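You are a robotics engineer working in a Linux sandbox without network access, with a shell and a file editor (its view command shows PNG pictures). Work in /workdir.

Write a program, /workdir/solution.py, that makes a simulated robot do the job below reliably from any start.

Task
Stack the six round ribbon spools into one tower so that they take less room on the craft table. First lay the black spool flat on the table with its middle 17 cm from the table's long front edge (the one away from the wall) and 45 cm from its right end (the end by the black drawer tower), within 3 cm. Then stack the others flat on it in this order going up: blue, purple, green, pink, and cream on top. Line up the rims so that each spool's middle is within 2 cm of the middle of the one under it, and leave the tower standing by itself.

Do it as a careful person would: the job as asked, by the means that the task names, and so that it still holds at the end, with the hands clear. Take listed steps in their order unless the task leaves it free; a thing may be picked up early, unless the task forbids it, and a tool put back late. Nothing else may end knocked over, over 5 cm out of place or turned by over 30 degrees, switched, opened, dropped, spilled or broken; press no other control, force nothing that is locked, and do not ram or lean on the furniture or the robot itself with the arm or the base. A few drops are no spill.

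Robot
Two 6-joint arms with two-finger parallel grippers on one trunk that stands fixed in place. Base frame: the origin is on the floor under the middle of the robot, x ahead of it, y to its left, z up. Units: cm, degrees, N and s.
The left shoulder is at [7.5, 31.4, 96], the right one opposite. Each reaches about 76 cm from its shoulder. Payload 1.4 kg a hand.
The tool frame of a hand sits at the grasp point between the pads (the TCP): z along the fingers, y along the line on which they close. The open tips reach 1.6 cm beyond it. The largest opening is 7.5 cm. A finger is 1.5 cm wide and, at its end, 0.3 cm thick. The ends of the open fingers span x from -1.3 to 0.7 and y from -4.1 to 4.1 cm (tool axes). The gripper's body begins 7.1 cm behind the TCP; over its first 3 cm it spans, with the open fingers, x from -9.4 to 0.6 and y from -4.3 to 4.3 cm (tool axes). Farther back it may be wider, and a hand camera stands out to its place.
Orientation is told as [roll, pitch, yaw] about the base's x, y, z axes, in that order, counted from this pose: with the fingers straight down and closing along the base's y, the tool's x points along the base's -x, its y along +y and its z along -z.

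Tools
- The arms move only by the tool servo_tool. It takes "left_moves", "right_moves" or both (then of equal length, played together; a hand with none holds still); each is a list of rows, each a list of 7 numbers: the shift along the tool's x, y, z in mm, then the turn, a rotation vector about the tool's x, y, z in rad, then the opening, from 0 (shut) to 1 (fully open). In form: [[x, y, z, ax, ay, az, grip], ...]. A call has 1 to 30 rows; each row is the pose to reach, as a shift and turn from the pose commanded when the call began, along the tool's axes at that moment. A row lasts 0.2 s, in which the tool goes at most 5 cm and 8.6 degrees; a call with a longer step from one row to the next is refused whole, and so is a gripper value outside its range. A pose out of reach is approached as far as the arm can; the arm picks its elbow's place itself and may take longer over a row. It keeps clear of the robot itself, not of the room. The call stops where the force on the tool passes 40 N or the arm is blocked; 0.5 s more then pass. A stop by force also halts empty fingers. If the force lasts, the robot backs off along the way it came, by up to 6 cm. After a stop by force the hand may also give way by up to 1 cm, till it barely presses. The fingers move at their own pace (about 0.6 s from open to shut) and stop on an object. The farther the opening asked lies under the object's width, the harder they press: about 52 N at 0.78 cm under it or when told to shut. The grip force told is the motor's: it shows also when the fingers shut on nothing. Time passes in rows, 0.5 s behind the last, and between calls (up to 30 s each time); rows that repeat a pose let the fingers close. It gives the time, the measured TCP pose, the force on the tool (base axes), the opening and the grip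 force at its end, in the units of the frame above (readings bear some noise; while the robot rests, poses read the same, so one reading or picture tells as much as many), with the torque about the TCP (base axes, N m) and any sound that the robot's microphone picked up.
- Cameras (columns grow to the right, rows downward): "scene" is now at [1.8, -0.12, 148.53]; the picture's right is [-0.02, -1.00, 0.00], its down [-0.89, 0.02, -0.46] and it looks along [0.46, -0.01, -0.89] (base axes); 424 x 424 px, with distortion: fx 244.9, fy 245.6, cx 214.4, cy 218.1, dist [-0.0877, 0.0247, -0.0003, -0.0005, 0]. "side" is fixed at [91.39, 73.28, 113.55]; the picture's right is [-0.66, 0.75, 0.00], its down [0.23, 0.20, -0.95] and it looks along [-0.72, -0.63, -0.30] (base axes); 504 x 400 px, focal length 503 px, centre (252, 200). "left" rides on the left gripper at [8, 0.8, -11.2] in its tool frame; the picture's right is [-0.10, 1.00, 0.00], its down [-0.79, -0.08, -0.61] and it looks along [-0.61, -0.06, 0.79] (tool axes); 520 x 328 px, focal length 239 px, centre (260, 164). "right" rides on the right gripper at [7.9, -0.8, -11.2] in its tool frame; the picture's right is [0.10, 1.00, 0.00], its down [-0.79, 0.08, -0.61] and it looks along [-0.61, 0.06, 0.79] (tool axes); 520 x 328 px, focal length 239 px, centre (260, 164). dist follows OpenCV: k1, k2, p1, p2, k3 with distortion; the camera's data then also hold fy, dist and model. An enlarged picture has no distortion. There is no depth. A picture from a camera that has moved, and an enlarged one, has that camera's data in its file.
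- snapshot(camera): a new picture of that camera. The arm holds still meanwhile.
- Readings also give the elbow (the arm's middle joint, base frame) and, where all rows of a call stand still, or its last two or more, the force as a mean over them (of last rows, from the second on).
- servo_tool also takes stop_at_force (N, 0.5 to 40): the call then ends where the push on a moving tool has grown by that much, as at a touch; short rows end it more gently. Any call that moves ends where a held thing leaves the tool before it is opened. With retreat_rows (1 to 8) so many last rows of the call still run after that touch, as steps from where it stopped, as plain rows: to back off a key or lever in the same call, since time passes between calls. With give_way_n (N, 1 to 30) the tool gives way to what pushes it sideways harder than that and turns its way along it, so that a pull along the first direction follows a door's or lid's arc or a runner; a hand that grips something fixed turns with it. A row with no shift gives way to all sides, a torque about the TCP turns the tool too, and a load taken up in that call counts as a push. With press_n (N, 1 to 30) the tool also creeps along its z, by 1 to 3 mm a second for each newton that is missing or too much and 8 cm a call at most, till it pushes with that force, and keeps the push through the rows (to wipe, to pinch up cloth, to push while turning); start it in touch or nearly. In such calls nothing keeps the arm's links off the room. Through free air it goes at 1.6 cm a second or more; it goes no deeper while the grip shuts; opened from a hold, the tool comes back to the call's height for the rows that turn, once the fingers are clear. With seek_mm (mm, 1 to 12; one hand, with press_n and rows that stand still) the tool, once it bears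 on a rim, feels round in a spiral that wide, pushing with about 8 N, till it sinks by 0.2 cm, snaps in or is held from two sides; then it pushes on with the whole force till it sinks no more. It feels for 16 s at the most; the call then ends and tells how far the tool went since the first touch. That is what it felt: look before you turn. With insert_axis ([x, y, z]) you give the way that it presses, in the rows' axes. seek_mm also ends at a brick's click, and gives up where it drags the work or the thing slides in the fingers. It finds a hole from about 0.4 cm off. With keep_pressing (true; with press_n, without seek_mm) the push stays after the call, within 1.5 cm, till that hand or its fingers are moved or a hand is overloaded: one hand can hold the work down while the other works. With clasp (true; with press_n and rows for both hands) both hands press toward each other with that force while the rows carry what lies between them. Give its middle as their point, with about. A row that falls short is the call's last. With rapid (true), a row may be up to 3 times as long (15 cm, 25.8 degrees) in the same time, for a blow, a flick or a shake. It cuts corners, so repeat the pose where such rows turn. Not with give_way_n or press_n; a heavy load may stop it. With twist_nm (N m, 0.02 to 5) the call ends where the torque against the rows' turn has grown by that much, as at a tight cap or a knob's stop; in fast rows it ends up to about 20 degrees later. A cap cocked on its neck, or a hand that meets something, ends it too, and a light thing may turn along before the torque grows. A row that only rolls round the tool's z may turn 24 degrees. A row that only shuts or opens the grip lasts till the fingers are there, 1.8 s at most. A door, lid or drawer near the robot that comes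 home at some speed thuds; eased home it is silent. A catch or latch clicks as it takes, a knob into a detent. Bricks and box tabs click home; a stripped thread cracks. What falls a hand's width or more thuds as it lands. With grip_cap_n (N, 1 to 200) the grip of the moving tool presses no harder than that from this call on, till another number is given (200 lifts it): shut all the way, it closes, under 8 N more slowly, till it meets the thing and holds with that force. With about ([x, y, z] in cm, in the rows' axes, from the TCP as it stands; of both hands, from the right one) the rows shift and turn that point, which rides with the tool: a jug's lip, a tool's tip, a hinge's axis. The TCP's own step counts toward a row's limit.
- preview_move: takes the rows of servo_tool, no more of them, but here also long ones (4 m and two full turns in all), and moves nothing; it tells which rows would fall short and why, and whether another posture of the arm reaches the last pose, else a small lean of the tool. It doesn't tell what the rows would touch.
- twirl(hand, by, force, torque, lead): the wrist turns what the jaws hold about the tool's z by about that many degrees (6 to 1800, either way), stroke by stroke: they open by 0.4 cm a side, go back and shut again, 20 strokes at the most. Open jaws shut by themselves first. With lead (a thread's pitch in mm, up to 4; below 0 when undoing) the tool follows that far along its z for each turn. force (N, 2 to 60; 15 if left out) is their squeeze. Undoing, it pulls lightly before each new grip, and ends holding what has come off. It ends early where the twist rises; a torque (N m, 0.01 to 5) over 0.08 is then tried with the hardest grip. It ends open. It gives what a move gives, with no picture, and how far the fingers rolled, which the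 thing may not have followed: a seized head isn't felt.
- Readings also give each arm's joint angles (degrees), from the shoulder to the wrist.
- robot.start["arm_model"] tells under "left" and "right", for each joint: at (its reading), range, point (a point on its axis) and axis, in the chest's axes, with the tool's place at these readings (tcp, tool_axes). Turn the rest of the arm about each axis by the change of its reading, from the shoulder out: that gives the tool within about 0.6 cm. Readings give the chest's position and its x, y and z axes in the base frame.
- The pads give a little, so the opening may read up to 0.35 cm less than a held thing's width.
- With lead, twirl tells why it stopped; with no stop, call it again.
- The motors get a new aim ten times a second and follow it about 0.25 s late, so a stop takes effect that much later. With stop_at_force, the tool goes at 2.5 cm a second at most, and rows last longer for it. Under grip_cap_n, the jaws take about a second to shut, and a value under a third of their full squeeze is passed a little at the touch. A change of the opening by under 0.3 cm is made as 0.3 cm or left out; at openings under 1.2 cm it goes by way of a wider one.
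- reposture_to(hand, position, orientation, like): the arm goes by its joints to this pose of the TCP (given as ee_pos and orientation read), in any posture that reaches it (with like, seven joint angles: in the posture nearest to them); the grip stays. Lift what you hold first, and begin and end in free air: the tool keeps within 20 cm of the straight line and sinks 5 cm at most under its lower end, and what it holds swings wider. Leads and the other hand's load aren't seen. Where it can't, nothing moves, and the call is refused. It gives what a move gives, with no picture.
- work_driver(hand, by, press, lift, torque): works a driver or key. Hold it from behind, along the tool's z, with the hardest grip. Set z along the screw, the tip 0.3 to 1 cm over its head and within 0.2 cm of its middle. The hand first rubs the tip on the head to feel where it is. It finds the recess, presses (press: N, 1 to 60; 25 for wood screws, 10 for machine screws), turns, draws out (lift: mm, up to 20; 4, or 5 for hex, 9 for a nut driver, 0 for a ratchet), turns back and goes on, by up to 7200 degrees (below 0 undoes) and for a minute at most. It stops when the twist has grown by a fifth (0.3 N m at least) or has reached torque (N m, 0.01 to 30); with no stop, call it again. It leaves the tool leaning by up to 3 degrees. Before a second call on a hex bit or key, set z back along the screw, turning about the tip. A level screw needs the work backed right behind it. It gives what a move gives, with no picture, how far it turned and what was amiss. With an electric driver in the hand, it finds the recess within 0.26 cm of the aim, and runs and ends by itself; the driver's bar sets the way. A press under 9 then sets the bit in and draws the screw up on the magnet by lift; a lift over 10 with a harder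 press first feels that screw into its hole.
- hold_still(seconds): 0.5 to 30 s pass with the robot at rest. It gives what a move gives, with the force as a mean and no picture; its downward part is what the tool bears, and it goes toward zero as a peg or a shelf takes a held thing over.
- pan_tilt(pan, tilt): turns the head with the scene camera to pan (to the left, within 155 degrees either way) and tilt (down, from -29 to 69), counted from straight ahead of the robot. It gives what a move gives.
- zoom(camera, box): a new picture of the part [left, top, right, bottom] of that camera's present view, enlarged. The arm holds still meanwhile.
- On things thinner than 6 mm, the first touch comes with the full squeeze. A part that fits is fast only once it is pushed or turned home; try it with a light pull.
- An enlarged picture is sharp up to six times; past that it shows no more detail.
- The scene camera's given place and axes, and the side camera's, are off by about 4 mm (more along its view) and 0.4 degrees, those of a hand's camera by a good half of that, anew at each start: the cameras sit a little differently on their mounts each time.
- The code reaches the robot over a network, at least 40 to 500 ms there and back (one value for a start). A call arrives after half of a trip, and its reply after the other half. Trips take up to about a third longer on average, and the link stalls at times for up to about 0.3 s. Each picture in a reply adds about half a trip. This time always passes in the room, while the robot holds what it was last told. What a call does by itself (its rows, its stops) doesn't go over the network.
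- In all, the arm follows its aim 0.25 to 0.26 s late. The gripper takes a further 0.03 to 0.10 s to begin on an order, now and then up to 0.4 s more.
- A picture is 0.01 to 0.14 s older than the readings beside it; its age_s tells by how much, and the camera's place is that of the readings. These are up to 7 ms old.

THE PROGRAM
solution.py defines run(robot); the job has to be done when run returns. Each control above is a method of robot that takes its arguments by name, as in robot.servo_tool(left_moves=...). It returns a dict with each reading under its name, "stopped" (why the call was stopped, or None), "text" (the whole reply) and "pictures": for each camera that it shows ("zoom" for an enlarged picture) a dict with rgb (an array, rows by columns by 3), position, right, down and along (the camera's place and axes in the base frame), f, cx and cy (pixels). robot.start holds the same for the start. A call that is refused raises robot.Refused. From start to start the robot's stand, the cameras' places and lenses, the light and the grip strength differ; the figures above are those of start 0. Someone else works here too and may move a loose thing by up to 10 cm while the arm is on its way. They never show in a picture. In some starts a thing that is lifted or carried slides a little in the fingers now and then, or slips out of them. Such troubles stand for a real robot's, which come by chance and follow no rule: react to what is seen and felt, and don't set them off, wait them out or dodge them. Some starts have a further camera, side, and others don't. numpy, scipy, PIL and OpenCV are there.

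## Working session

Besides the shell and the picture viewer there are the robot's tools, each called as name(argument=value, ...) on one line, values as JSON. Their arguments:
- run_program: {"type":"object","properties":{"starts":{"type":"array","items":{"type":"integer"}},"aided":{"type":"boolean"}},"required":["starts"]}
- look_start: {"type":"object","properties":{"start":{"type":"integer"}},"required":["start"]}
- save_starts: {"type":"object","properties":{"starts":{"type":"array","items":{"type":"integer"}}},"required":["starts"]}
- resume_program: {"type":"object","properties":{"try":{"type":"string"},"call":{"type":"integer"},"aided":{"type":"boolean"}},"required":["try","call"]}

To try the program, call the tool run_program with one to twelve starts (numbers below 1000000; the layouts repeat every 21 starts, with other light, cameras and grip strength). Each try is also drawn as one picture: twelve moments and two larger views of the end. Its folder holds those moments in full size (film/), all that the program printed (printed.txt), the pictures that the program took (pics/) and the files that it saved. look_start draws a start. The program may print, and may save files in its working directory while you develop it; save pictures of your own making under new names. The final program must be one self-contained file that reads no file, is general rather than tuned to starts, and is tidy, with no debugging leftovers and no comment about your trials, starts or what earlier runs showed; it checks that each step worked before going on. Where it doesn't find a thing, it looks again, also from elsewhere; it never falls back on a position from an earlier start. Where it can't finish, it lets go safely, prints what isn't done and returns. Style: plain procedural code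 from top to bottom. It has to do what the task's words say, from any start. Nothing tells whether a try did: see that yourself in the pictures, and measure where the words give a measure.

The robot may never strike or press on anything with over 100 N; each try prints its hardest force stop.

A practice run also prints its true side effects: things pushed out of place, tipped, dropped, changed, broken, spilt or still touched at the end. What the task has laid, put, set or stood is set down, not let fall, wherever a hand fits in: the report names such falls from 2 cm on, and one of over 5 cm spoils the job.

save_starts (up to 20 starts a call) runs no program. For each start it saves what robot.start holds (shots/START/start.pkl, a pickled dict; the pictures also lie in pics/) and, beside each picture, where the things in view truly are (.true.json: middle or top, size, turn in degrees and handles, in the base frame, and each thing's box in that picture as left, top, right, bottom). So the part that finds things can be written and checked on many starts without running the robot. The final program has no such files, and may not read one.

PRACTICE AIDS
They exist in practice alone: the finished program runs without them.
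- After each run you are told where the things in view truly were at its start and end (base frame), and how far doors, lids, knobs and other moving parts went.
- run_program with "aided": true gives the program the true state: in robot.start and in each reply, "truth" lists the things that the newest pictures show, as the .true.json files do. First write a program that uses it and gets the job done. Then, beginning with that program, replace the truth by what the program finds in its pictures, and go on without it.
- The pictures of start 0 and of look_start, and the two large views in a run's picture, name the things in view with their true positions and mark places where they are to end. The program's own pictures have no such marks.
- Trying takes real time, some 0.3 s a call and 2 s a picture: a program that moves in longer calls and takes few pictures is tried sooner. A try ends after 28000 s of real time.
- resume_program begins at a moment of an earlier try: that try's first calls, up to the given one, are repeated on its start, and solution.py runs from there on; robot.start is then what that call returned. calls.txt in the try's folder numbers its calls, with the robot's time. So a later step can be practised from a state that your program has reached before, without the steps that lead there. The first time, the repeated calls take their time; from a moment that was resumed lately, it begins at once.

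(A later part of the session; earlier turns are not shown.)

```bash
cd /workdir; cat src/b_survey.py
```

```text
# ---------------------------------------------------------------- the table in a wide picture

def coloured_places(view, names, height):
    """The places at one height over the table that show the colour of one of the named spools."""
    places = grid(np.r_[WORK_AREA, height], (27, 48, 0), (0.35, 0.35, 1))
    return places[face_error(sample(view["colour"], project(view, places)), names) < 0.3]


def find_flat_spools(view, table):
    """Every level spool whose face shows, by name. Their directions are good, their distances are not."""
    fits = [fit_spool(view, *guess, (0.7, 0.7, 0.7)) for height in table + THICK * np.array([1, 3, 5])
            for guess in guess_spools(view, ORDER, coloured_places(view, ORDER, height), [UP], 9, 2.5)]
    found = []
    for fit in sorted(fits, key=lambda fit: -fit["quality"]):
        angles = [norm(unit(fit["top"] - view["at"]) - unit(other["top"] - view["at"])) for other in found]
        if fit["quality"] > 0.6 and min(angles, default=1) > 0.03:
            found.append(fit)
    errors = np.array([[face_error(fit["colour"], [name]) + 0.3 * (1 - fit["quality"]) for name in ORDER] for fit in found])
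    pairs = zip(*linear_sum_assignment(np.minimum(errors, 0.4).reshape(-1, len(ORDER))))
    return {ORDER[j]: found[i] for i, j in pairs if errors[i, j] < 0.4}


def edge_strength(view, starts, along, outward, length):
    """The colour step across straight lines that begin at these points, averaged piece by piece."""
    line = starts[:, None] + np.linspace(1, length, 60)[:, None] * along
    sides = []
    for sign in (1, -1):
        pixels = project(view, line + sign * np.array([0.3, 0.55, 0.8])[:, None, None, None] * outward)
        sides.append((sample(view["colour"], pixels).mean(0), sample(view["free"], pixels).min(0) > 0.99))
    step = (sides[0][0] - sides[1][0]) * (sides[0][1] & sides[1][1])[..., None]
    return np.tanh(norm(step.reshape(len(starts), 10, 6, 3).mean(2) * [0.2, 1, 1]) / 0.2).mean(1)


def find_goal(view, table, spools):
    """The tower's place and the table's axes, from its front edge and right end; None if these don't show."""
    tops = np.array([[*spool["top"][:2], table] for spool in spools.values()])
    middle = tops.mean(0)
    candidates = []
    for angle in np.radians(np.arange(-20, 20.1, 0.5)):
        axes = turn(angle * UP).T
        inward, leftward, _ = axes
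        depths = np.arange(((tops - middle) @ inward).min() - 2, STAND_SHADE - middle[0], -0.2)
        widths = np.arange(((tops - middle) @ leftward).min() - 2, -65, -0.2)
        if len(depths) == 0 or len(widths) == 0:
            continue
        start = middle - EDGE_DROP * UP - 25 * leftward
        front = edge_strength(view, start + depths[:, None] * inward, leftward, -inward, 55)
        on_front = middle + depths[front.argmax()] * inward
        end = edge_strength(view, on_front + widths[:, None] * leftward, inward, -leftward, 45)
        corner = on_front + widths[end.argmax()] * leftward
        candidates.append((front.max(), end.max(), corner + FROM_FRONT * inward + FROM_END * leftward, axes))
    front, end, goal, axes = max(candidates, key=lambda c: c[0] + c[1], default=(0, 0, None, None))
    return (goal, axes) if min(front, end) > 0.45 else (None, None)


def find_bare_spots(view, goal, axes):
    """Places between the tower's row and the front edge where the picture shows nothing on the table."""
    spots = goal + grid(np.array([-4.0, 0.0, 0.0]), (7.5, 33, 0), (2.5, 3, 1)) @ axes
    patch = grid(np.zeros(3), (5, 5, 0), (0.5, 0.5, 1))
    colours = sample(view["colour"], project(view, spots[:, None] + patch[norm(patch) <= 5]))
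    return spots[norm((colours - np.median(colours, axis=1, keepdims=True)) * FACE_WEIGHTS).max(1) < 0.42]
```

```bash
cd /workdir; cat src/c_arm.py
```

```text
# ---------------------------------------------------------------- moving and looking

SHOULDERS = {"left": np.array([6.0, 30.0, 96.0]), "right": np.array([6.0, -30.0, 96.0])}
WRIST = np.array([-4.35, 0.0, -24.0])  # in the tool frame
FINGERS_DOWN = np.diag([-1.0, 1.0, -1.0])
GRIP_POINT = np.array([-0.25, 0.0, 0.35])  # where the middle of a held spool's face belongs, in the tool frame
GRIP_FORCE = 25
REACH = 50.0  # from the shoulder to the wrist
WIDE, CLOSE = (100, 0, 420, 202), (130, 45, 390, 209)  # parts of a hand camera's view


def tool_axes(yaw, tilt):
    """The tool's axes with its fingers tilted forward and heading that way."""
    return Rotation.from_euler("yz", [-tilt, yaw], degrees=True).as_matrix() @ FINGERS_DOWN


def read_pose(readings, hand):
    axes = Rotation.from_euler("xyz", readings[hand + "_orientation"], degrees=True).as_matrix() @ FINGERS_DOWN
    return np.array(readings[hand + "_ee_pos"], float), axes


def new_hand(start, hand):
    """What is known and learnt about a hand: its camera's mount, and how it is skewed from its readings."""
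    tcp, axes = read_pose(start, hand)
    view = make_view(start["pictures"][hand])
    return {"camera_at": (view["at"] - tcp) @ axes, "camera_axes": view["axes"] @ axes, "mounts": [],
            "skew": np.eye(3), "skew_terms": [], "grip": 1.0}


def hand_pose(job, hand):
    tcp, axes = read_pose(job["readings"], hand)
    return tcp, axes @ job[hand]["skew"]


def grip_width(job, hand):
    return job["readings"][hand + "_grip_width"]


def servo(job, hand, rows, **options):
    rows = [[*map(float, row), job[hand]["grip"]] for row in rows]
    job["readings"] = job["robot"].servo_tool(**{hand + "_moves": rows}, **options)
    return not job["readings"]["stopped"]


def move(job, hand, poses, step=3.0):
    """Takes the TCP through these (place, axes) poses. False if something stopped it."""
    while poses:
        tcp, read_axes = read_pose(job["readings"], hand)
        axes = read_axes @ job[hand]["skew"]
        rows = [np.zeros(6)]
        while poses and len(rows) <= 30:
            aim = np.r_[(poses[0][0] - tcp) @ read_axes * 10,
                        job[hand]["skew"] @ Rotation.from_matrix(axes.T @ poses[0][1]).as_rotvec()]
            gap = aim - rows[-1]
            count = max(int(np.ceil(max(norm(gap[:3]) / (10 * step), norm(gap[3:]) / 0.11))), 1)
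            rows += list(rows[-1] + gap * np.arange(1, count + 1)[:, None] / count)
            if len(rows) <= 31:
                poses = poses[1:]
        if not servo(job, hand, rows[1:31]):
            return False
    return True


def settle(job, hand, place, axes, within, tries=5):
    """Moves gently to a pose and makes up for the joints' friction, till it is within (ahead, aside, up) of it."""
    aside = axes[:, 1]
    frame = np.array([np.cross(aside, UP), aside, UP])
    for _ in range(tries):
        if not move(job, hand, [(place, axes)], step=1.0):
            return False
        if np.all(abs(frame @ (hand_pose(job, hand)[0] - place)) <= within):
            break
    return True


def set_grip(job, hand, opening):
    job[hand]["grip"] = opening
    servo(job, hand, [np.zeros(6)] * 2, grip_cap_n=GRIP_FORCE)


def stretch(hand, place, axes):
    """How far the wrist is from the shoulder with the TCP in this pose."""
    wrist = place + axes @ WRIST - SHOULDERS[hand]
    return np.hypot(norm(wrist[:2]) - 2, wrist[2])


def within_reach(hand, place, axes):
    """The place, drawn in toward the shoulder as far as the arm needs."""
    inward = unit((SHOULDERS[hand] - place) * [1, 1, 0])
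    steps = [step for step in np.arange(0, 15, 0.5) if stretch(hand, place + step * inward, axes) < REACH]
    return place + min(steps, default=0) * inward


def park(job, hand):
    """Lifts the hand and takes it aside, out of the head's view of the table."""
    side = np.sign(SHOULDERS[hand][1])
    place = np.array([29.0, 46.0 * side, 100.0])
    tcp, axes = hand_pose(job, hand)
    if norm(tcp - place) > 3:
        risen = within_reach(hand, np.r_[tcp[:2], max(tcp[2], job["table"] + 17)], axes)
        move(job, hand, [(risen, axes), (place, tool_axes(35 * side, 15))], step=4.0)


def let_go(job, hand):
    """Opens the hand, draws the fingers straight out and parks it."""
    if job[hand]["grip"] < 1:
        set_grip(job, hand, 1.0)
    tcp, axes = hand_pose(job, hand)
    move(job, hand, [(tcp - 4 * axes[:, 2], axes)], step=1.0)
    park(job, hand)


def zoom_box(picture, middle, half_width):
    height, width = picture["rgb"].shape[:2]
    half = np.minimum(half_width, width / 2) * np.array([1, height / width])
    middle = np.clip(middle, half, [width, height] - half)
    return [int(round(v)) for v in (*(middle - half), *(middle + half))]


def head_look(job, place, half_size):
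    """An enlarged head picture of the surroundings of a place."""
    camera = job["head"]
    box = zoom_box(job["robot"].start["pictures"]["scene"], project(camera, place),
                   half_size * camera["f"] / norm(place - camera["at"]))
    return make_view(job["robot"].zoom(camera="scene", box=box)["pictures"]["zoom"])


def aim_head(job, pan, tilt):
    job["readings"] = job["robot"].pan_tilt(pan=pan, tilt=tilt)
    job["head"] = make_view(job["robot"].snapshot(camera="scene")["pictures"]["scene"])


def hand_look(job, hand, box):
    """A hand picture with its camera in the tool frame; open fingers in it refine the camera's mount."""
    state, width = job[hand], grip_width(job, hand)
    view = make_view(job["robot"].zoom(camera=hand, box=list(box))["pictures"]["zoom"])
    u, _, vt = np.linalg.svd(view["axes"].T @ state["camera_axes"])
    view["read_axes"] = u @ vt
    view["tcp"] = view["at"] - view["read_axes"] @ state["camera_at"]
    view["at"], view["axes"] = state["camera_at"], state["camera_axes"]
    if state["grip"] == 1 and len(state["mounts"]) < 15:
        state["mounts"].append(fit_mount(view, width))
    if state["mounts"]:
        best = max(quality for _, quality in state["mounts"])
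        view["at"] = view["at"] + np.median([shift for shift, quality in state["mounts"] if quality > best - 0.1], axis=0)
    mask_fingers(view, width)
    return view


def in_base(job, hand, view):
    """The same hand picture with its camera in the base frame."""
    axes = view["read_axes"] @ job[hand]["skew"]
    return {**view, "at": view["tcp"] + axes @ view["at"], "axes": view["axes"] @ axes.T}


def sight_spool(job, hand, view, name, expected, half, tip=8.0):
    """The named spool in a hand picture, in the base frame and in the tool frame, or None."""
    spool = find_spool(in_base(job, hand, view), name, expected["top"], expected["normal"], half, tip)
    if spool:
        axes = view["read_axes"] @ job[hand]["skew"]
        spool.update(tcp=view["tcp"], read_axes=view["read_axes"],
                     tool_top=(spool["top"] - view["tcp"]) @ axes, tool_normal=spool["normal"] @ axes)
    return spool


def learn_skew(job, hand, spool, before, flat):
    """Refines the hand's skew: a flat spool faces up, and a spool stays put while the hand moves."""
    def terms(sighting, vector):
        return sighting["read_axes"] @ vector, sighting["read_axes"] @ np.cross(np.eye(3), vector).T

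    state = job[hand]
    if flat:
        normal, slopes = terms(spool, spool["tool_normal"])
        state["skew_terms"].append((slopes / 0.015, (UP - normal) / 0.015))
    if before and norm(spool["top"] - before["top"]) < 1.2:
        (now, now_slopes), (then, then_slopes) = terms(spool, spool["tool_top"]), terms(before, before["tool_top"])
        state["skew_terms"].append(((now_slopes - then_slopes)[:2] / 0.1,
                                    (before["tcp"] + then - spool["tcp"] - now)[:2] / 0.1))
    slopes, errors = zip((np.eye(3) / 0.06, np.zeros(3)), *state["skew_terms"][-14:])
    state["skew"] = turn(np.linalg.lstsq(np.vstack(slopes), np.concatenate(errors), rcond=None)[0])
    axes = spool["read_axes"] @ state["skew"]
    spool.update(top=spool["tcp"] + axes @ spool["tool_top"], normal=axes @ spool["tool_normal"])
```

```bash
cd /workdir; cat src/d_job.py; cat dev/harness.py
```

```text
# ---------------------------------------------------------------- planning a transfer

# The hand's stations on its way to a grasp and to a release: how far behind and above the spool.
APPROACH = [(6.5, 7.0), (3.6, 2.6), (2.8, 0.1), (0.0, 0.0)]
LOWERING = [(0.0, 4.3), (0.0, 1.0), (0.0, 0.0)]

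# Half of the open gripper with its camera, as balls in the tool frame: x, y, z, radius.
GRIPPER = np.array([[-0.9, 3.95, 1.2, 0.35], [0.4, 3.95, 1.3, 0.35], [-1.8, 4.2, -1.0, 0.5], [0.1, 4.2, -1.0, 0.5],
                    [-3.3, 4.6, -3.5, 0.9], [-0.3, 4.6, -3.5, 0.9], [-5.0, 4.6, -6.0, 1.3], [-0.6, 4.6, -6.0, 1.3],
                    [-8.0, 2.5, -8.5, 1.8], [3.5, 0.8, -11.5, 2.5], [8.5, 0.8, -12.0, 2.8], [-4.3, 0.0, -16.0, 5.0]])


def apart(a, b):
    return norm((a - b)[..., :2])


def heading(hand, place):
    return np.degrees(np.arctan2(*(place - SHOULDERS[hand])[1::-1]))


def highest_point(spool):
    return spool["top"][2] + RADIUS * norm(spool["normal"][:2])


def grasp_pose(spool, yaw, tilt, behind=0.0, above=0.0):
    level = turn(swing(UP, spool["normal"]))
    axes = level @ tool_axes(yaw, tilt)
    offset = level @ turn(np.radians(yaw) * UP) @ [-behind, 0, above]
    return spool["top"] + offset - axes @ GRIP_POINT, axes


def clearances(job, name, poses):
    """The gaps between the parts of the gripper in these poses and the table or the other spools."""
    balls = np.vstack([GRIPPER, GRIPPER * [1, -1, 1, 1]])
    middles = np.array([place + balls[:, :3] @ axes.T for place, axes in poses])
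    gaps = middles[..., 2] - job["table"]
    for other, spool in job["spools"].items():
        if other != name:
            gaps = np.minimum(gaps, np.maximum(apart(middles, spool["top"]) - RADIUS, middles[..., 2] - highest_point(spool)))
    return (gaps - balls[:, 3]).min(0)


def best_yaw(job, hand, name, spool, tilt, stations, failed=()):
    """The cost of the best heading for the hand at a spool, and that heading."""
    options = [(np.inf, 0.0)]
    for offset in range(-45, 46, 15):
        yaw = heading(hand, spool["top"]) + offset
        poses = [grasp_pose(spool, yaw, tilt, *station) for station in stations]
        reach = max(stretch(hand, *pose) for pose in poses)
        if reach > REACH:
            continue
        gaps = clearances(job, name, poses)
        if gaps.min() > -0.3:
            again = sum(plan["hand"] == hand and abs(plan["pick_yaw"] - yaw) < 8 for plan in failed)
            cost = (np.maximum(1.2 - gaps, 0) ** 2).sum() + (offset / 35) ** 2 + 0.3 * max(reach - 47, 0) ** 2 + 0.5 * again
            options.append((cost, yaw))
    return min(options)


def plan_transfer(job, name, spool, top):
    """The hand, tilt and headings that best take a spool to where its face is at top; None if there are none."""
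    failed = [plan for plan in job["failed"] if plan["name"] == name]
    plans = []
    for hand in SHOULDERS:
        for tilt in range(4, 41, 4):
            put_cost, put_yaw = best_yaw(job, hand, name, {"top": top, "normal": UP}, tilt, LOWERING)
            if put_cost < np.inf:
                pick_cost, pick_yaw = best_yaw(job, hand, name, spool, tilt, APPROACH, failed)
                plans.append({"name": name, "top": top, "hand": hand, "tilt": tilt, "pick_yaw": pick_yaw,
                              "put_yaw": put_yaw, "cost": pick_cost + put_cost + ((tilt - 22) / 12) ** 2})
    return min([plan for plan in plans if plan["cost"] < np.inf], key=lambda plan: plan["cost"], default=None)


# ---------------------------------------------------------------- picking and placing

def holding(job, hand):
    return job[hand]["grip"] == 0 and 6.2 < grip_width(job, hand) < 7.4


def pick(job, plan):
    """Steers the open fingers round the spool and shuts them. Gives the spool as held, or None."""
    hand, name, spool = plan["hand"], plan["name"], job["spools"][plan["name"]]
    flat = lean(spool["normal"]) == 0
    place, axes = grasp_pose(spool, plan["pick_yaw"], plan["tilt"], *APPROACH[0])
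    above = within_reach(hand, np.r_[place[:2], max(place[2], job["table"] + 16)], axes)
    if not move(job, hand, [(above, axes), (place, axes)]):
        return None
    before = None
    for stage, station in enumerate(APPROACH[1:] + APPROACH[-1:] * 3):
        view = hand_look(job, hand, WIDE if stage == 0 else CLOSE)
        spool = sight_spool(job, hand, view, name, spool, (3, 3, 2.5) if stage == 0 else (1.5, 1.5, 1))
        if not spool:
            return None
        learn_skew(job, hand, spool, before if stage < 3 else None, flat)
        before = spool
        error = (spool["tool_top"] - GRIP_POINT) @ hand_pose(job, hand)[1].T
        if stage >= 3 and norm(error[:2]) < 0.4 and abs(error[2]) < 0.3:
            set_grip(job, hand, 0.0)
            return spool if holding(job, hand) else None
        place, axes = grasp_pose(spool, plan["pick_yaw"], plan["tilt"], *station)
        if not settle(job, hand, place, axes, [(0.5, 0.2, 0.4), (0.4, 0.08, 0.2), (0.25, 0.15, 0.2)][min(stage, 2)]):
            return None
    return None


def sight_held(job, hand, name, held, view):
    axes = view["read_axes"] @ job[hand]["skew"]
    expected = {"top": view["tcp"] + axes @ held["tool_top"], "normal": axes @ held["tool_normal"]}
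    return sight_spool(job, hand, view, name, expected, (1.5, 1.5, 1))


def mask_held(view, held):
    rim = held["tool_top"] + (RADIUS + 0.15) * ring(held["tool_normal"], 36)
    outline = project(view, np.vstack([rim, rim - THICK * held["tool_normal"]]))
    cv2.fillConvexPoly(view["free"], cv2.convexHull(outline.round().astype(np.int32)), 0)


def held_pose(held, plan, top):
    """The hand's pose that has the held spool as level as it can, with its face at this place."""
    axes = tool_axes(plan["put_yaw"], plan["tilt"])
    levelling = swing(axes @ held["tool_normal"], UP)
    axes = turn(levelling * min(np.radians(12) / max(norm(levelling), 1e-9), 1)) @ axes
    sag = RADIUS * norm((axes @ held["tool_normal"])[:2])
    return top + sag * UP - axes @ held["tool_top"], axes


def carry(job, hand, name, place, axes):
    """Lifts the held spool over all others and brings the hand to a pose."""
    tcp, held_axes = hand_pose(job, hand)
    highest = max(highest_point(spool) for other, spool in job["spools"].items() if other != name)
    height = max(place[2], tcp[2] + 3, highest + THICK + 3.5)
    poses = [(tcp + 2 * UP, held_axes), (within_reach(hand, np.r_[tcp[:2], height], held_axes), held_axes),
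             (within_reach(hand, np.r_[place[:2], height], axes), axes), (place, axes)]
    return move(job, hand, poses, step=2.0) and holding(job, hand)


def put(job, plan, held, top):
    """Brings the held spool down on the table, or on the spool that the plan names. True once it rests there."""
    hand, name = plan["hand"], plan["name"]
    hover = held_pose(held, plan, top + LOWERING[0][1] * UP)
    if not (carry(job, hand, name, *hover) and settle(job, hand, *hover, (0.8, 0.8, 0.5))):
        return False
    view = hand_look(job, hand, WIDE)
    held = sight_held(job, hand, name, held, view)
    if not held:
        return False
    if plan["under"]:
        mask_held(view, held)
        under = sight_spool(job, hand, view, plan["under"], {"top": top - THICK * UP, "normal": UP}, (2, 2, 1), tip=1.5)
        if not under:
            return False
        top = under["top"] + THICK * UP
    if not settle(job, hand, *held_pose(held, plan, top + LOWERING[1][1] * UP), (0.2, 0.15, 0.4)):
        return False
    held = sight_held(job, hand, name, held, hand_look(job, hand, CLOSE))
    if not held:
        return False
    place, axes = held_pose(held, plan, top - 0.1 * UP)
    return settle(job, hand, place, axes, (0.4, 0.3, 0.2), tries=2) and hand_pose(job, hand)[0][2] < place[2] + 1


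def transfer(job, plan):
    """Picks a spool, sets it down and parks the hand. A spool that can't be set down goes back to its place."""
    hand, name = plan["hand"], plan["name"]
    held = pick(job, plan)
    if held:
        grasp = hand_pose(job, hand)
        head_to_hand = held["top"] - job["spools"][name]["top"]
        if not put(job, plan, held, plan["top"] + np.clip(head_to_hand, -1.5, 1.5)) and holding(job, hand):
            if carry(job, hand, name, grasp[0] + UP, grasp[1]):
                settle(job, hand, *grasp, (0.4, 0.3, 0.3), tries=2)
    else:
        job["failed"].append(plan)
    let_go(job, hand)
    del job["spools"][name]


# ---------------------------------------------------------------- the job

def on_ray(job, place, height):
    """The point at this height that the head sees in the same direction as place."""
    at = job["head"]["at"]
    return at + (place - at) * (height - at[2]) / (place[2] - at[2])


def close_look(job, name, rough):
    view = head_look(job, rough["top"], 13)
    spool = fit_spool(view, rough["top"], rough["normal"], (3, 3, 3))
    spool = fit_spool(view, spool["top"], spool["normal"], (3, 3, 3))
    return spool if spool["quality"] > 0.6 and face_error(spool["colour"], name) < 0.33 else None


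def survey(job):
    """Brings the spools' places up to date. Hidden ones keep their last places."""
    view = head_look(job, np.array([48.0, -2.0, job["table"]]), 50)
    seen = {}
    for name, rough in find_all_spools(view, job["table"]).items():
        known = job["spools"].get(name)
        if known and norm(on_ray(job, rough["top"], known["top"][2]) - known["top"]) < 0.5:
            seen[name] = known
        elif spool := close_look(job, name, rough):
            seen[name] = spool
    hidden = {name: spool for name, spool in job["spools"].items() if name not in seen}
    for spool in seen.values():
        if 0 < lean(spool["normal"]) < 5:
            floor = max([job["table"]] + [other["top"][2] for other in hidden.values() if apart(other["top"], spool["top"]) < 5])
            spool.update(top=on_ray(job, spool["top"], floor + THICK), normal=UP)
    job["spools"].update(seen)
    if job["goal"] is None:
        job["goal"] = find_goal(view, job["table"], seen)


def tower_tops(job):
    """The table's place for the tower, and the faces of the spools that lie on it as they should."""
    tops = [job["goal"]]
    for name in ORDER:
        spool = job["spools"].get(name)
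        if not spool or lean(spool["normal"]) > 0 or apart(spool["top"], tops[-1]) > 1.2 or abs(spool["top"][2] - tops[-1][2] - THICK) > 1:
            break
        tops.append(spool["top"])
    return tops


def next_step(job):
    tops = tower_tops(job)
    count = len(tops) - 1
    if count == len(ORDER) or ORDER[count] not in job["spools"]:
        return None
    name = ORDER[count]
    plan = plan_transfer(job, name, job["spools"][name], tops[-1] + THICK * UP)
    return plan and {**plan, "under": ORDER[count - 1] if count else None}


def run(robot):
    job = {"robot": robot, "readings": robot.start, "table": 75.0, "goal": None, "spools": {}, "failed": []}
    for hand in SHOULDERS:
        job[hand] = new_hand(robot.start, hand)
        park(job, hand)
    aim_head(job, -2, 58)
    for _ in range(12):
        survey(job)
        plan = next_step(job)
        if not plan:
            break
        transfer(job, plan)
    if len(tower_tops(job)) <= len(ORDER):
        print("Not stacked:", ", ".join(ORDER[len(tower_tops(job)) - 1:]))


# ======== practice harness ========
import traceback as _tb, json as _json
np.set_printoptions(precision=2, suppress=True, linewidth=220)
_F=open('trace.txt','w'); _N=[0]; _T=[0.0]
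def _w(*a): print(*a,file=_F); _F.flush()
class _R:
    def __init__(s,r): s._r=r; s.start=r.start; s.Refused=r.Refused
    def __getattr__(s,n):
        f=getattr(s._r,n)
        def g(**k):
            r=f(**k); _N[0]+=1; _T[0]=r.get('time',_T[0])
            if n=='servo_tool':
                h='left' if 'left_moves' in k else 'right'; rows=k[h+'_moves']
                _w(f"  #{_N[0]} {_T[0]} {h[0]} n={len(rows)} last={np.array(rows[-1][:3])/10} g={rows[-1][6]} pos={r[h+'_ee_pos']} ori={r[h+'_orientation']} F={r[h+'_contact_force']} w={r[h+'_grip_width']} gf={r[h+'_grasp_force']} q4={r[h+'_joint angles'][3]}", r['stopped'] or '',
                   [l for l in r['text'].split('\n') if not l.startswith(('time','left_','right_','chest','head','left joints','right joints','truth'))] or '')
            else:
                _w(f"  #{_N[0]} {n} {k}")
                if isinstance(r.get('truth'),list): _TR[0]=[(t['centre'],t['tilt']) for t in r['truth'] if t['name']=='ribbon spool']; _w('     truth',[(t['centre'],t['tilt']) for t in r['truth'] if t['name']=='ribbon spool'])
            return r
        return g
def _short(v):
        if 'robot' in v: return 'job'
        if 'free' in v: return 'view'
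        if 'normal' in v: return f"<top {v['top']} lean {lean(v['normal']):.1f}"+(f" q {v['quality']:.2f}" if 'quality' in v else '')+(f" tool {v['tool_top']} n {v['tool_normal']}" if 'tool_top' in v else '')+(f" col {v['colour']}" if 'colour' in v and _COL else '')+'>'
        return '{'+', '.join(f'{k}:{_short(x)}' for k,x in v.items())+'}'
    if isinstance(v,np.ndarray): return str(v) if v.ndim==1 else 'R'
    if isinstance(v,(tuple,list)): return '('+', '.join(_short(x) for x in v)+')'
    if isinstance(v,(float,np.floating)): return f'{v:.2f}'
    return str(v)
_COL=False
def _wrap(n,pre,args=True):
    f=globals()[n]
    def g(*a,**k):
        s=', '.join(_short(x) for x in a if _short(x) not in('job','view')) if args else ''
        if pre: _w(f'>{n}({s})')
        r=f(*a,**k)
        if n=='survey': r2=a[0]['spools']; _w('<survey',r,_short(r2),a[0]['table']); return r
        _w(f'<{n}' if pre else f' {n}({s})','=',_short(r),*([np.degrees(Rotation.from_matrix(a[0][a[1]]['skew']).as_rotvec())] if n=='learn_skew' else []))
        return r
    globals()[n]=g
for _n in ('pick','put','survey'):
    if _n in globals(): _wrap(_n,True)
for _n in ('sight_spool','learn_skew','fit_mount','find_all_spools','find_goal','close_look','free_spots'):
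    if _n in globals(): _wrap(_n,False,False)
for _n in ('settle','next_step'):
    if _n in globals(): _wrap(_n,False,_n=='settle')
import pickle as _pk
_D=[]; _TR=[None]; _PIC=[0]
_fs=find_spool
def find_spool(view,*a,**k):
    r=_fs(view,*a,**k)
    _D.append(dict(call=_N[0],view={x:(np.packbits(v>0) if x=='free' else v) for x,v in view.items() if x not in('rgb','colour')},args=a,kw=k,res=r and dict(r),truth=_TR[0]))
    return r
_run=run
def run(robot):
    try: _run(_R(robot))
    except Exception as e: _w(_tb.format_exc()); print('CRASH',repr(e))
    _pk.dump(_D,open('finds.pkl','wb'))
```

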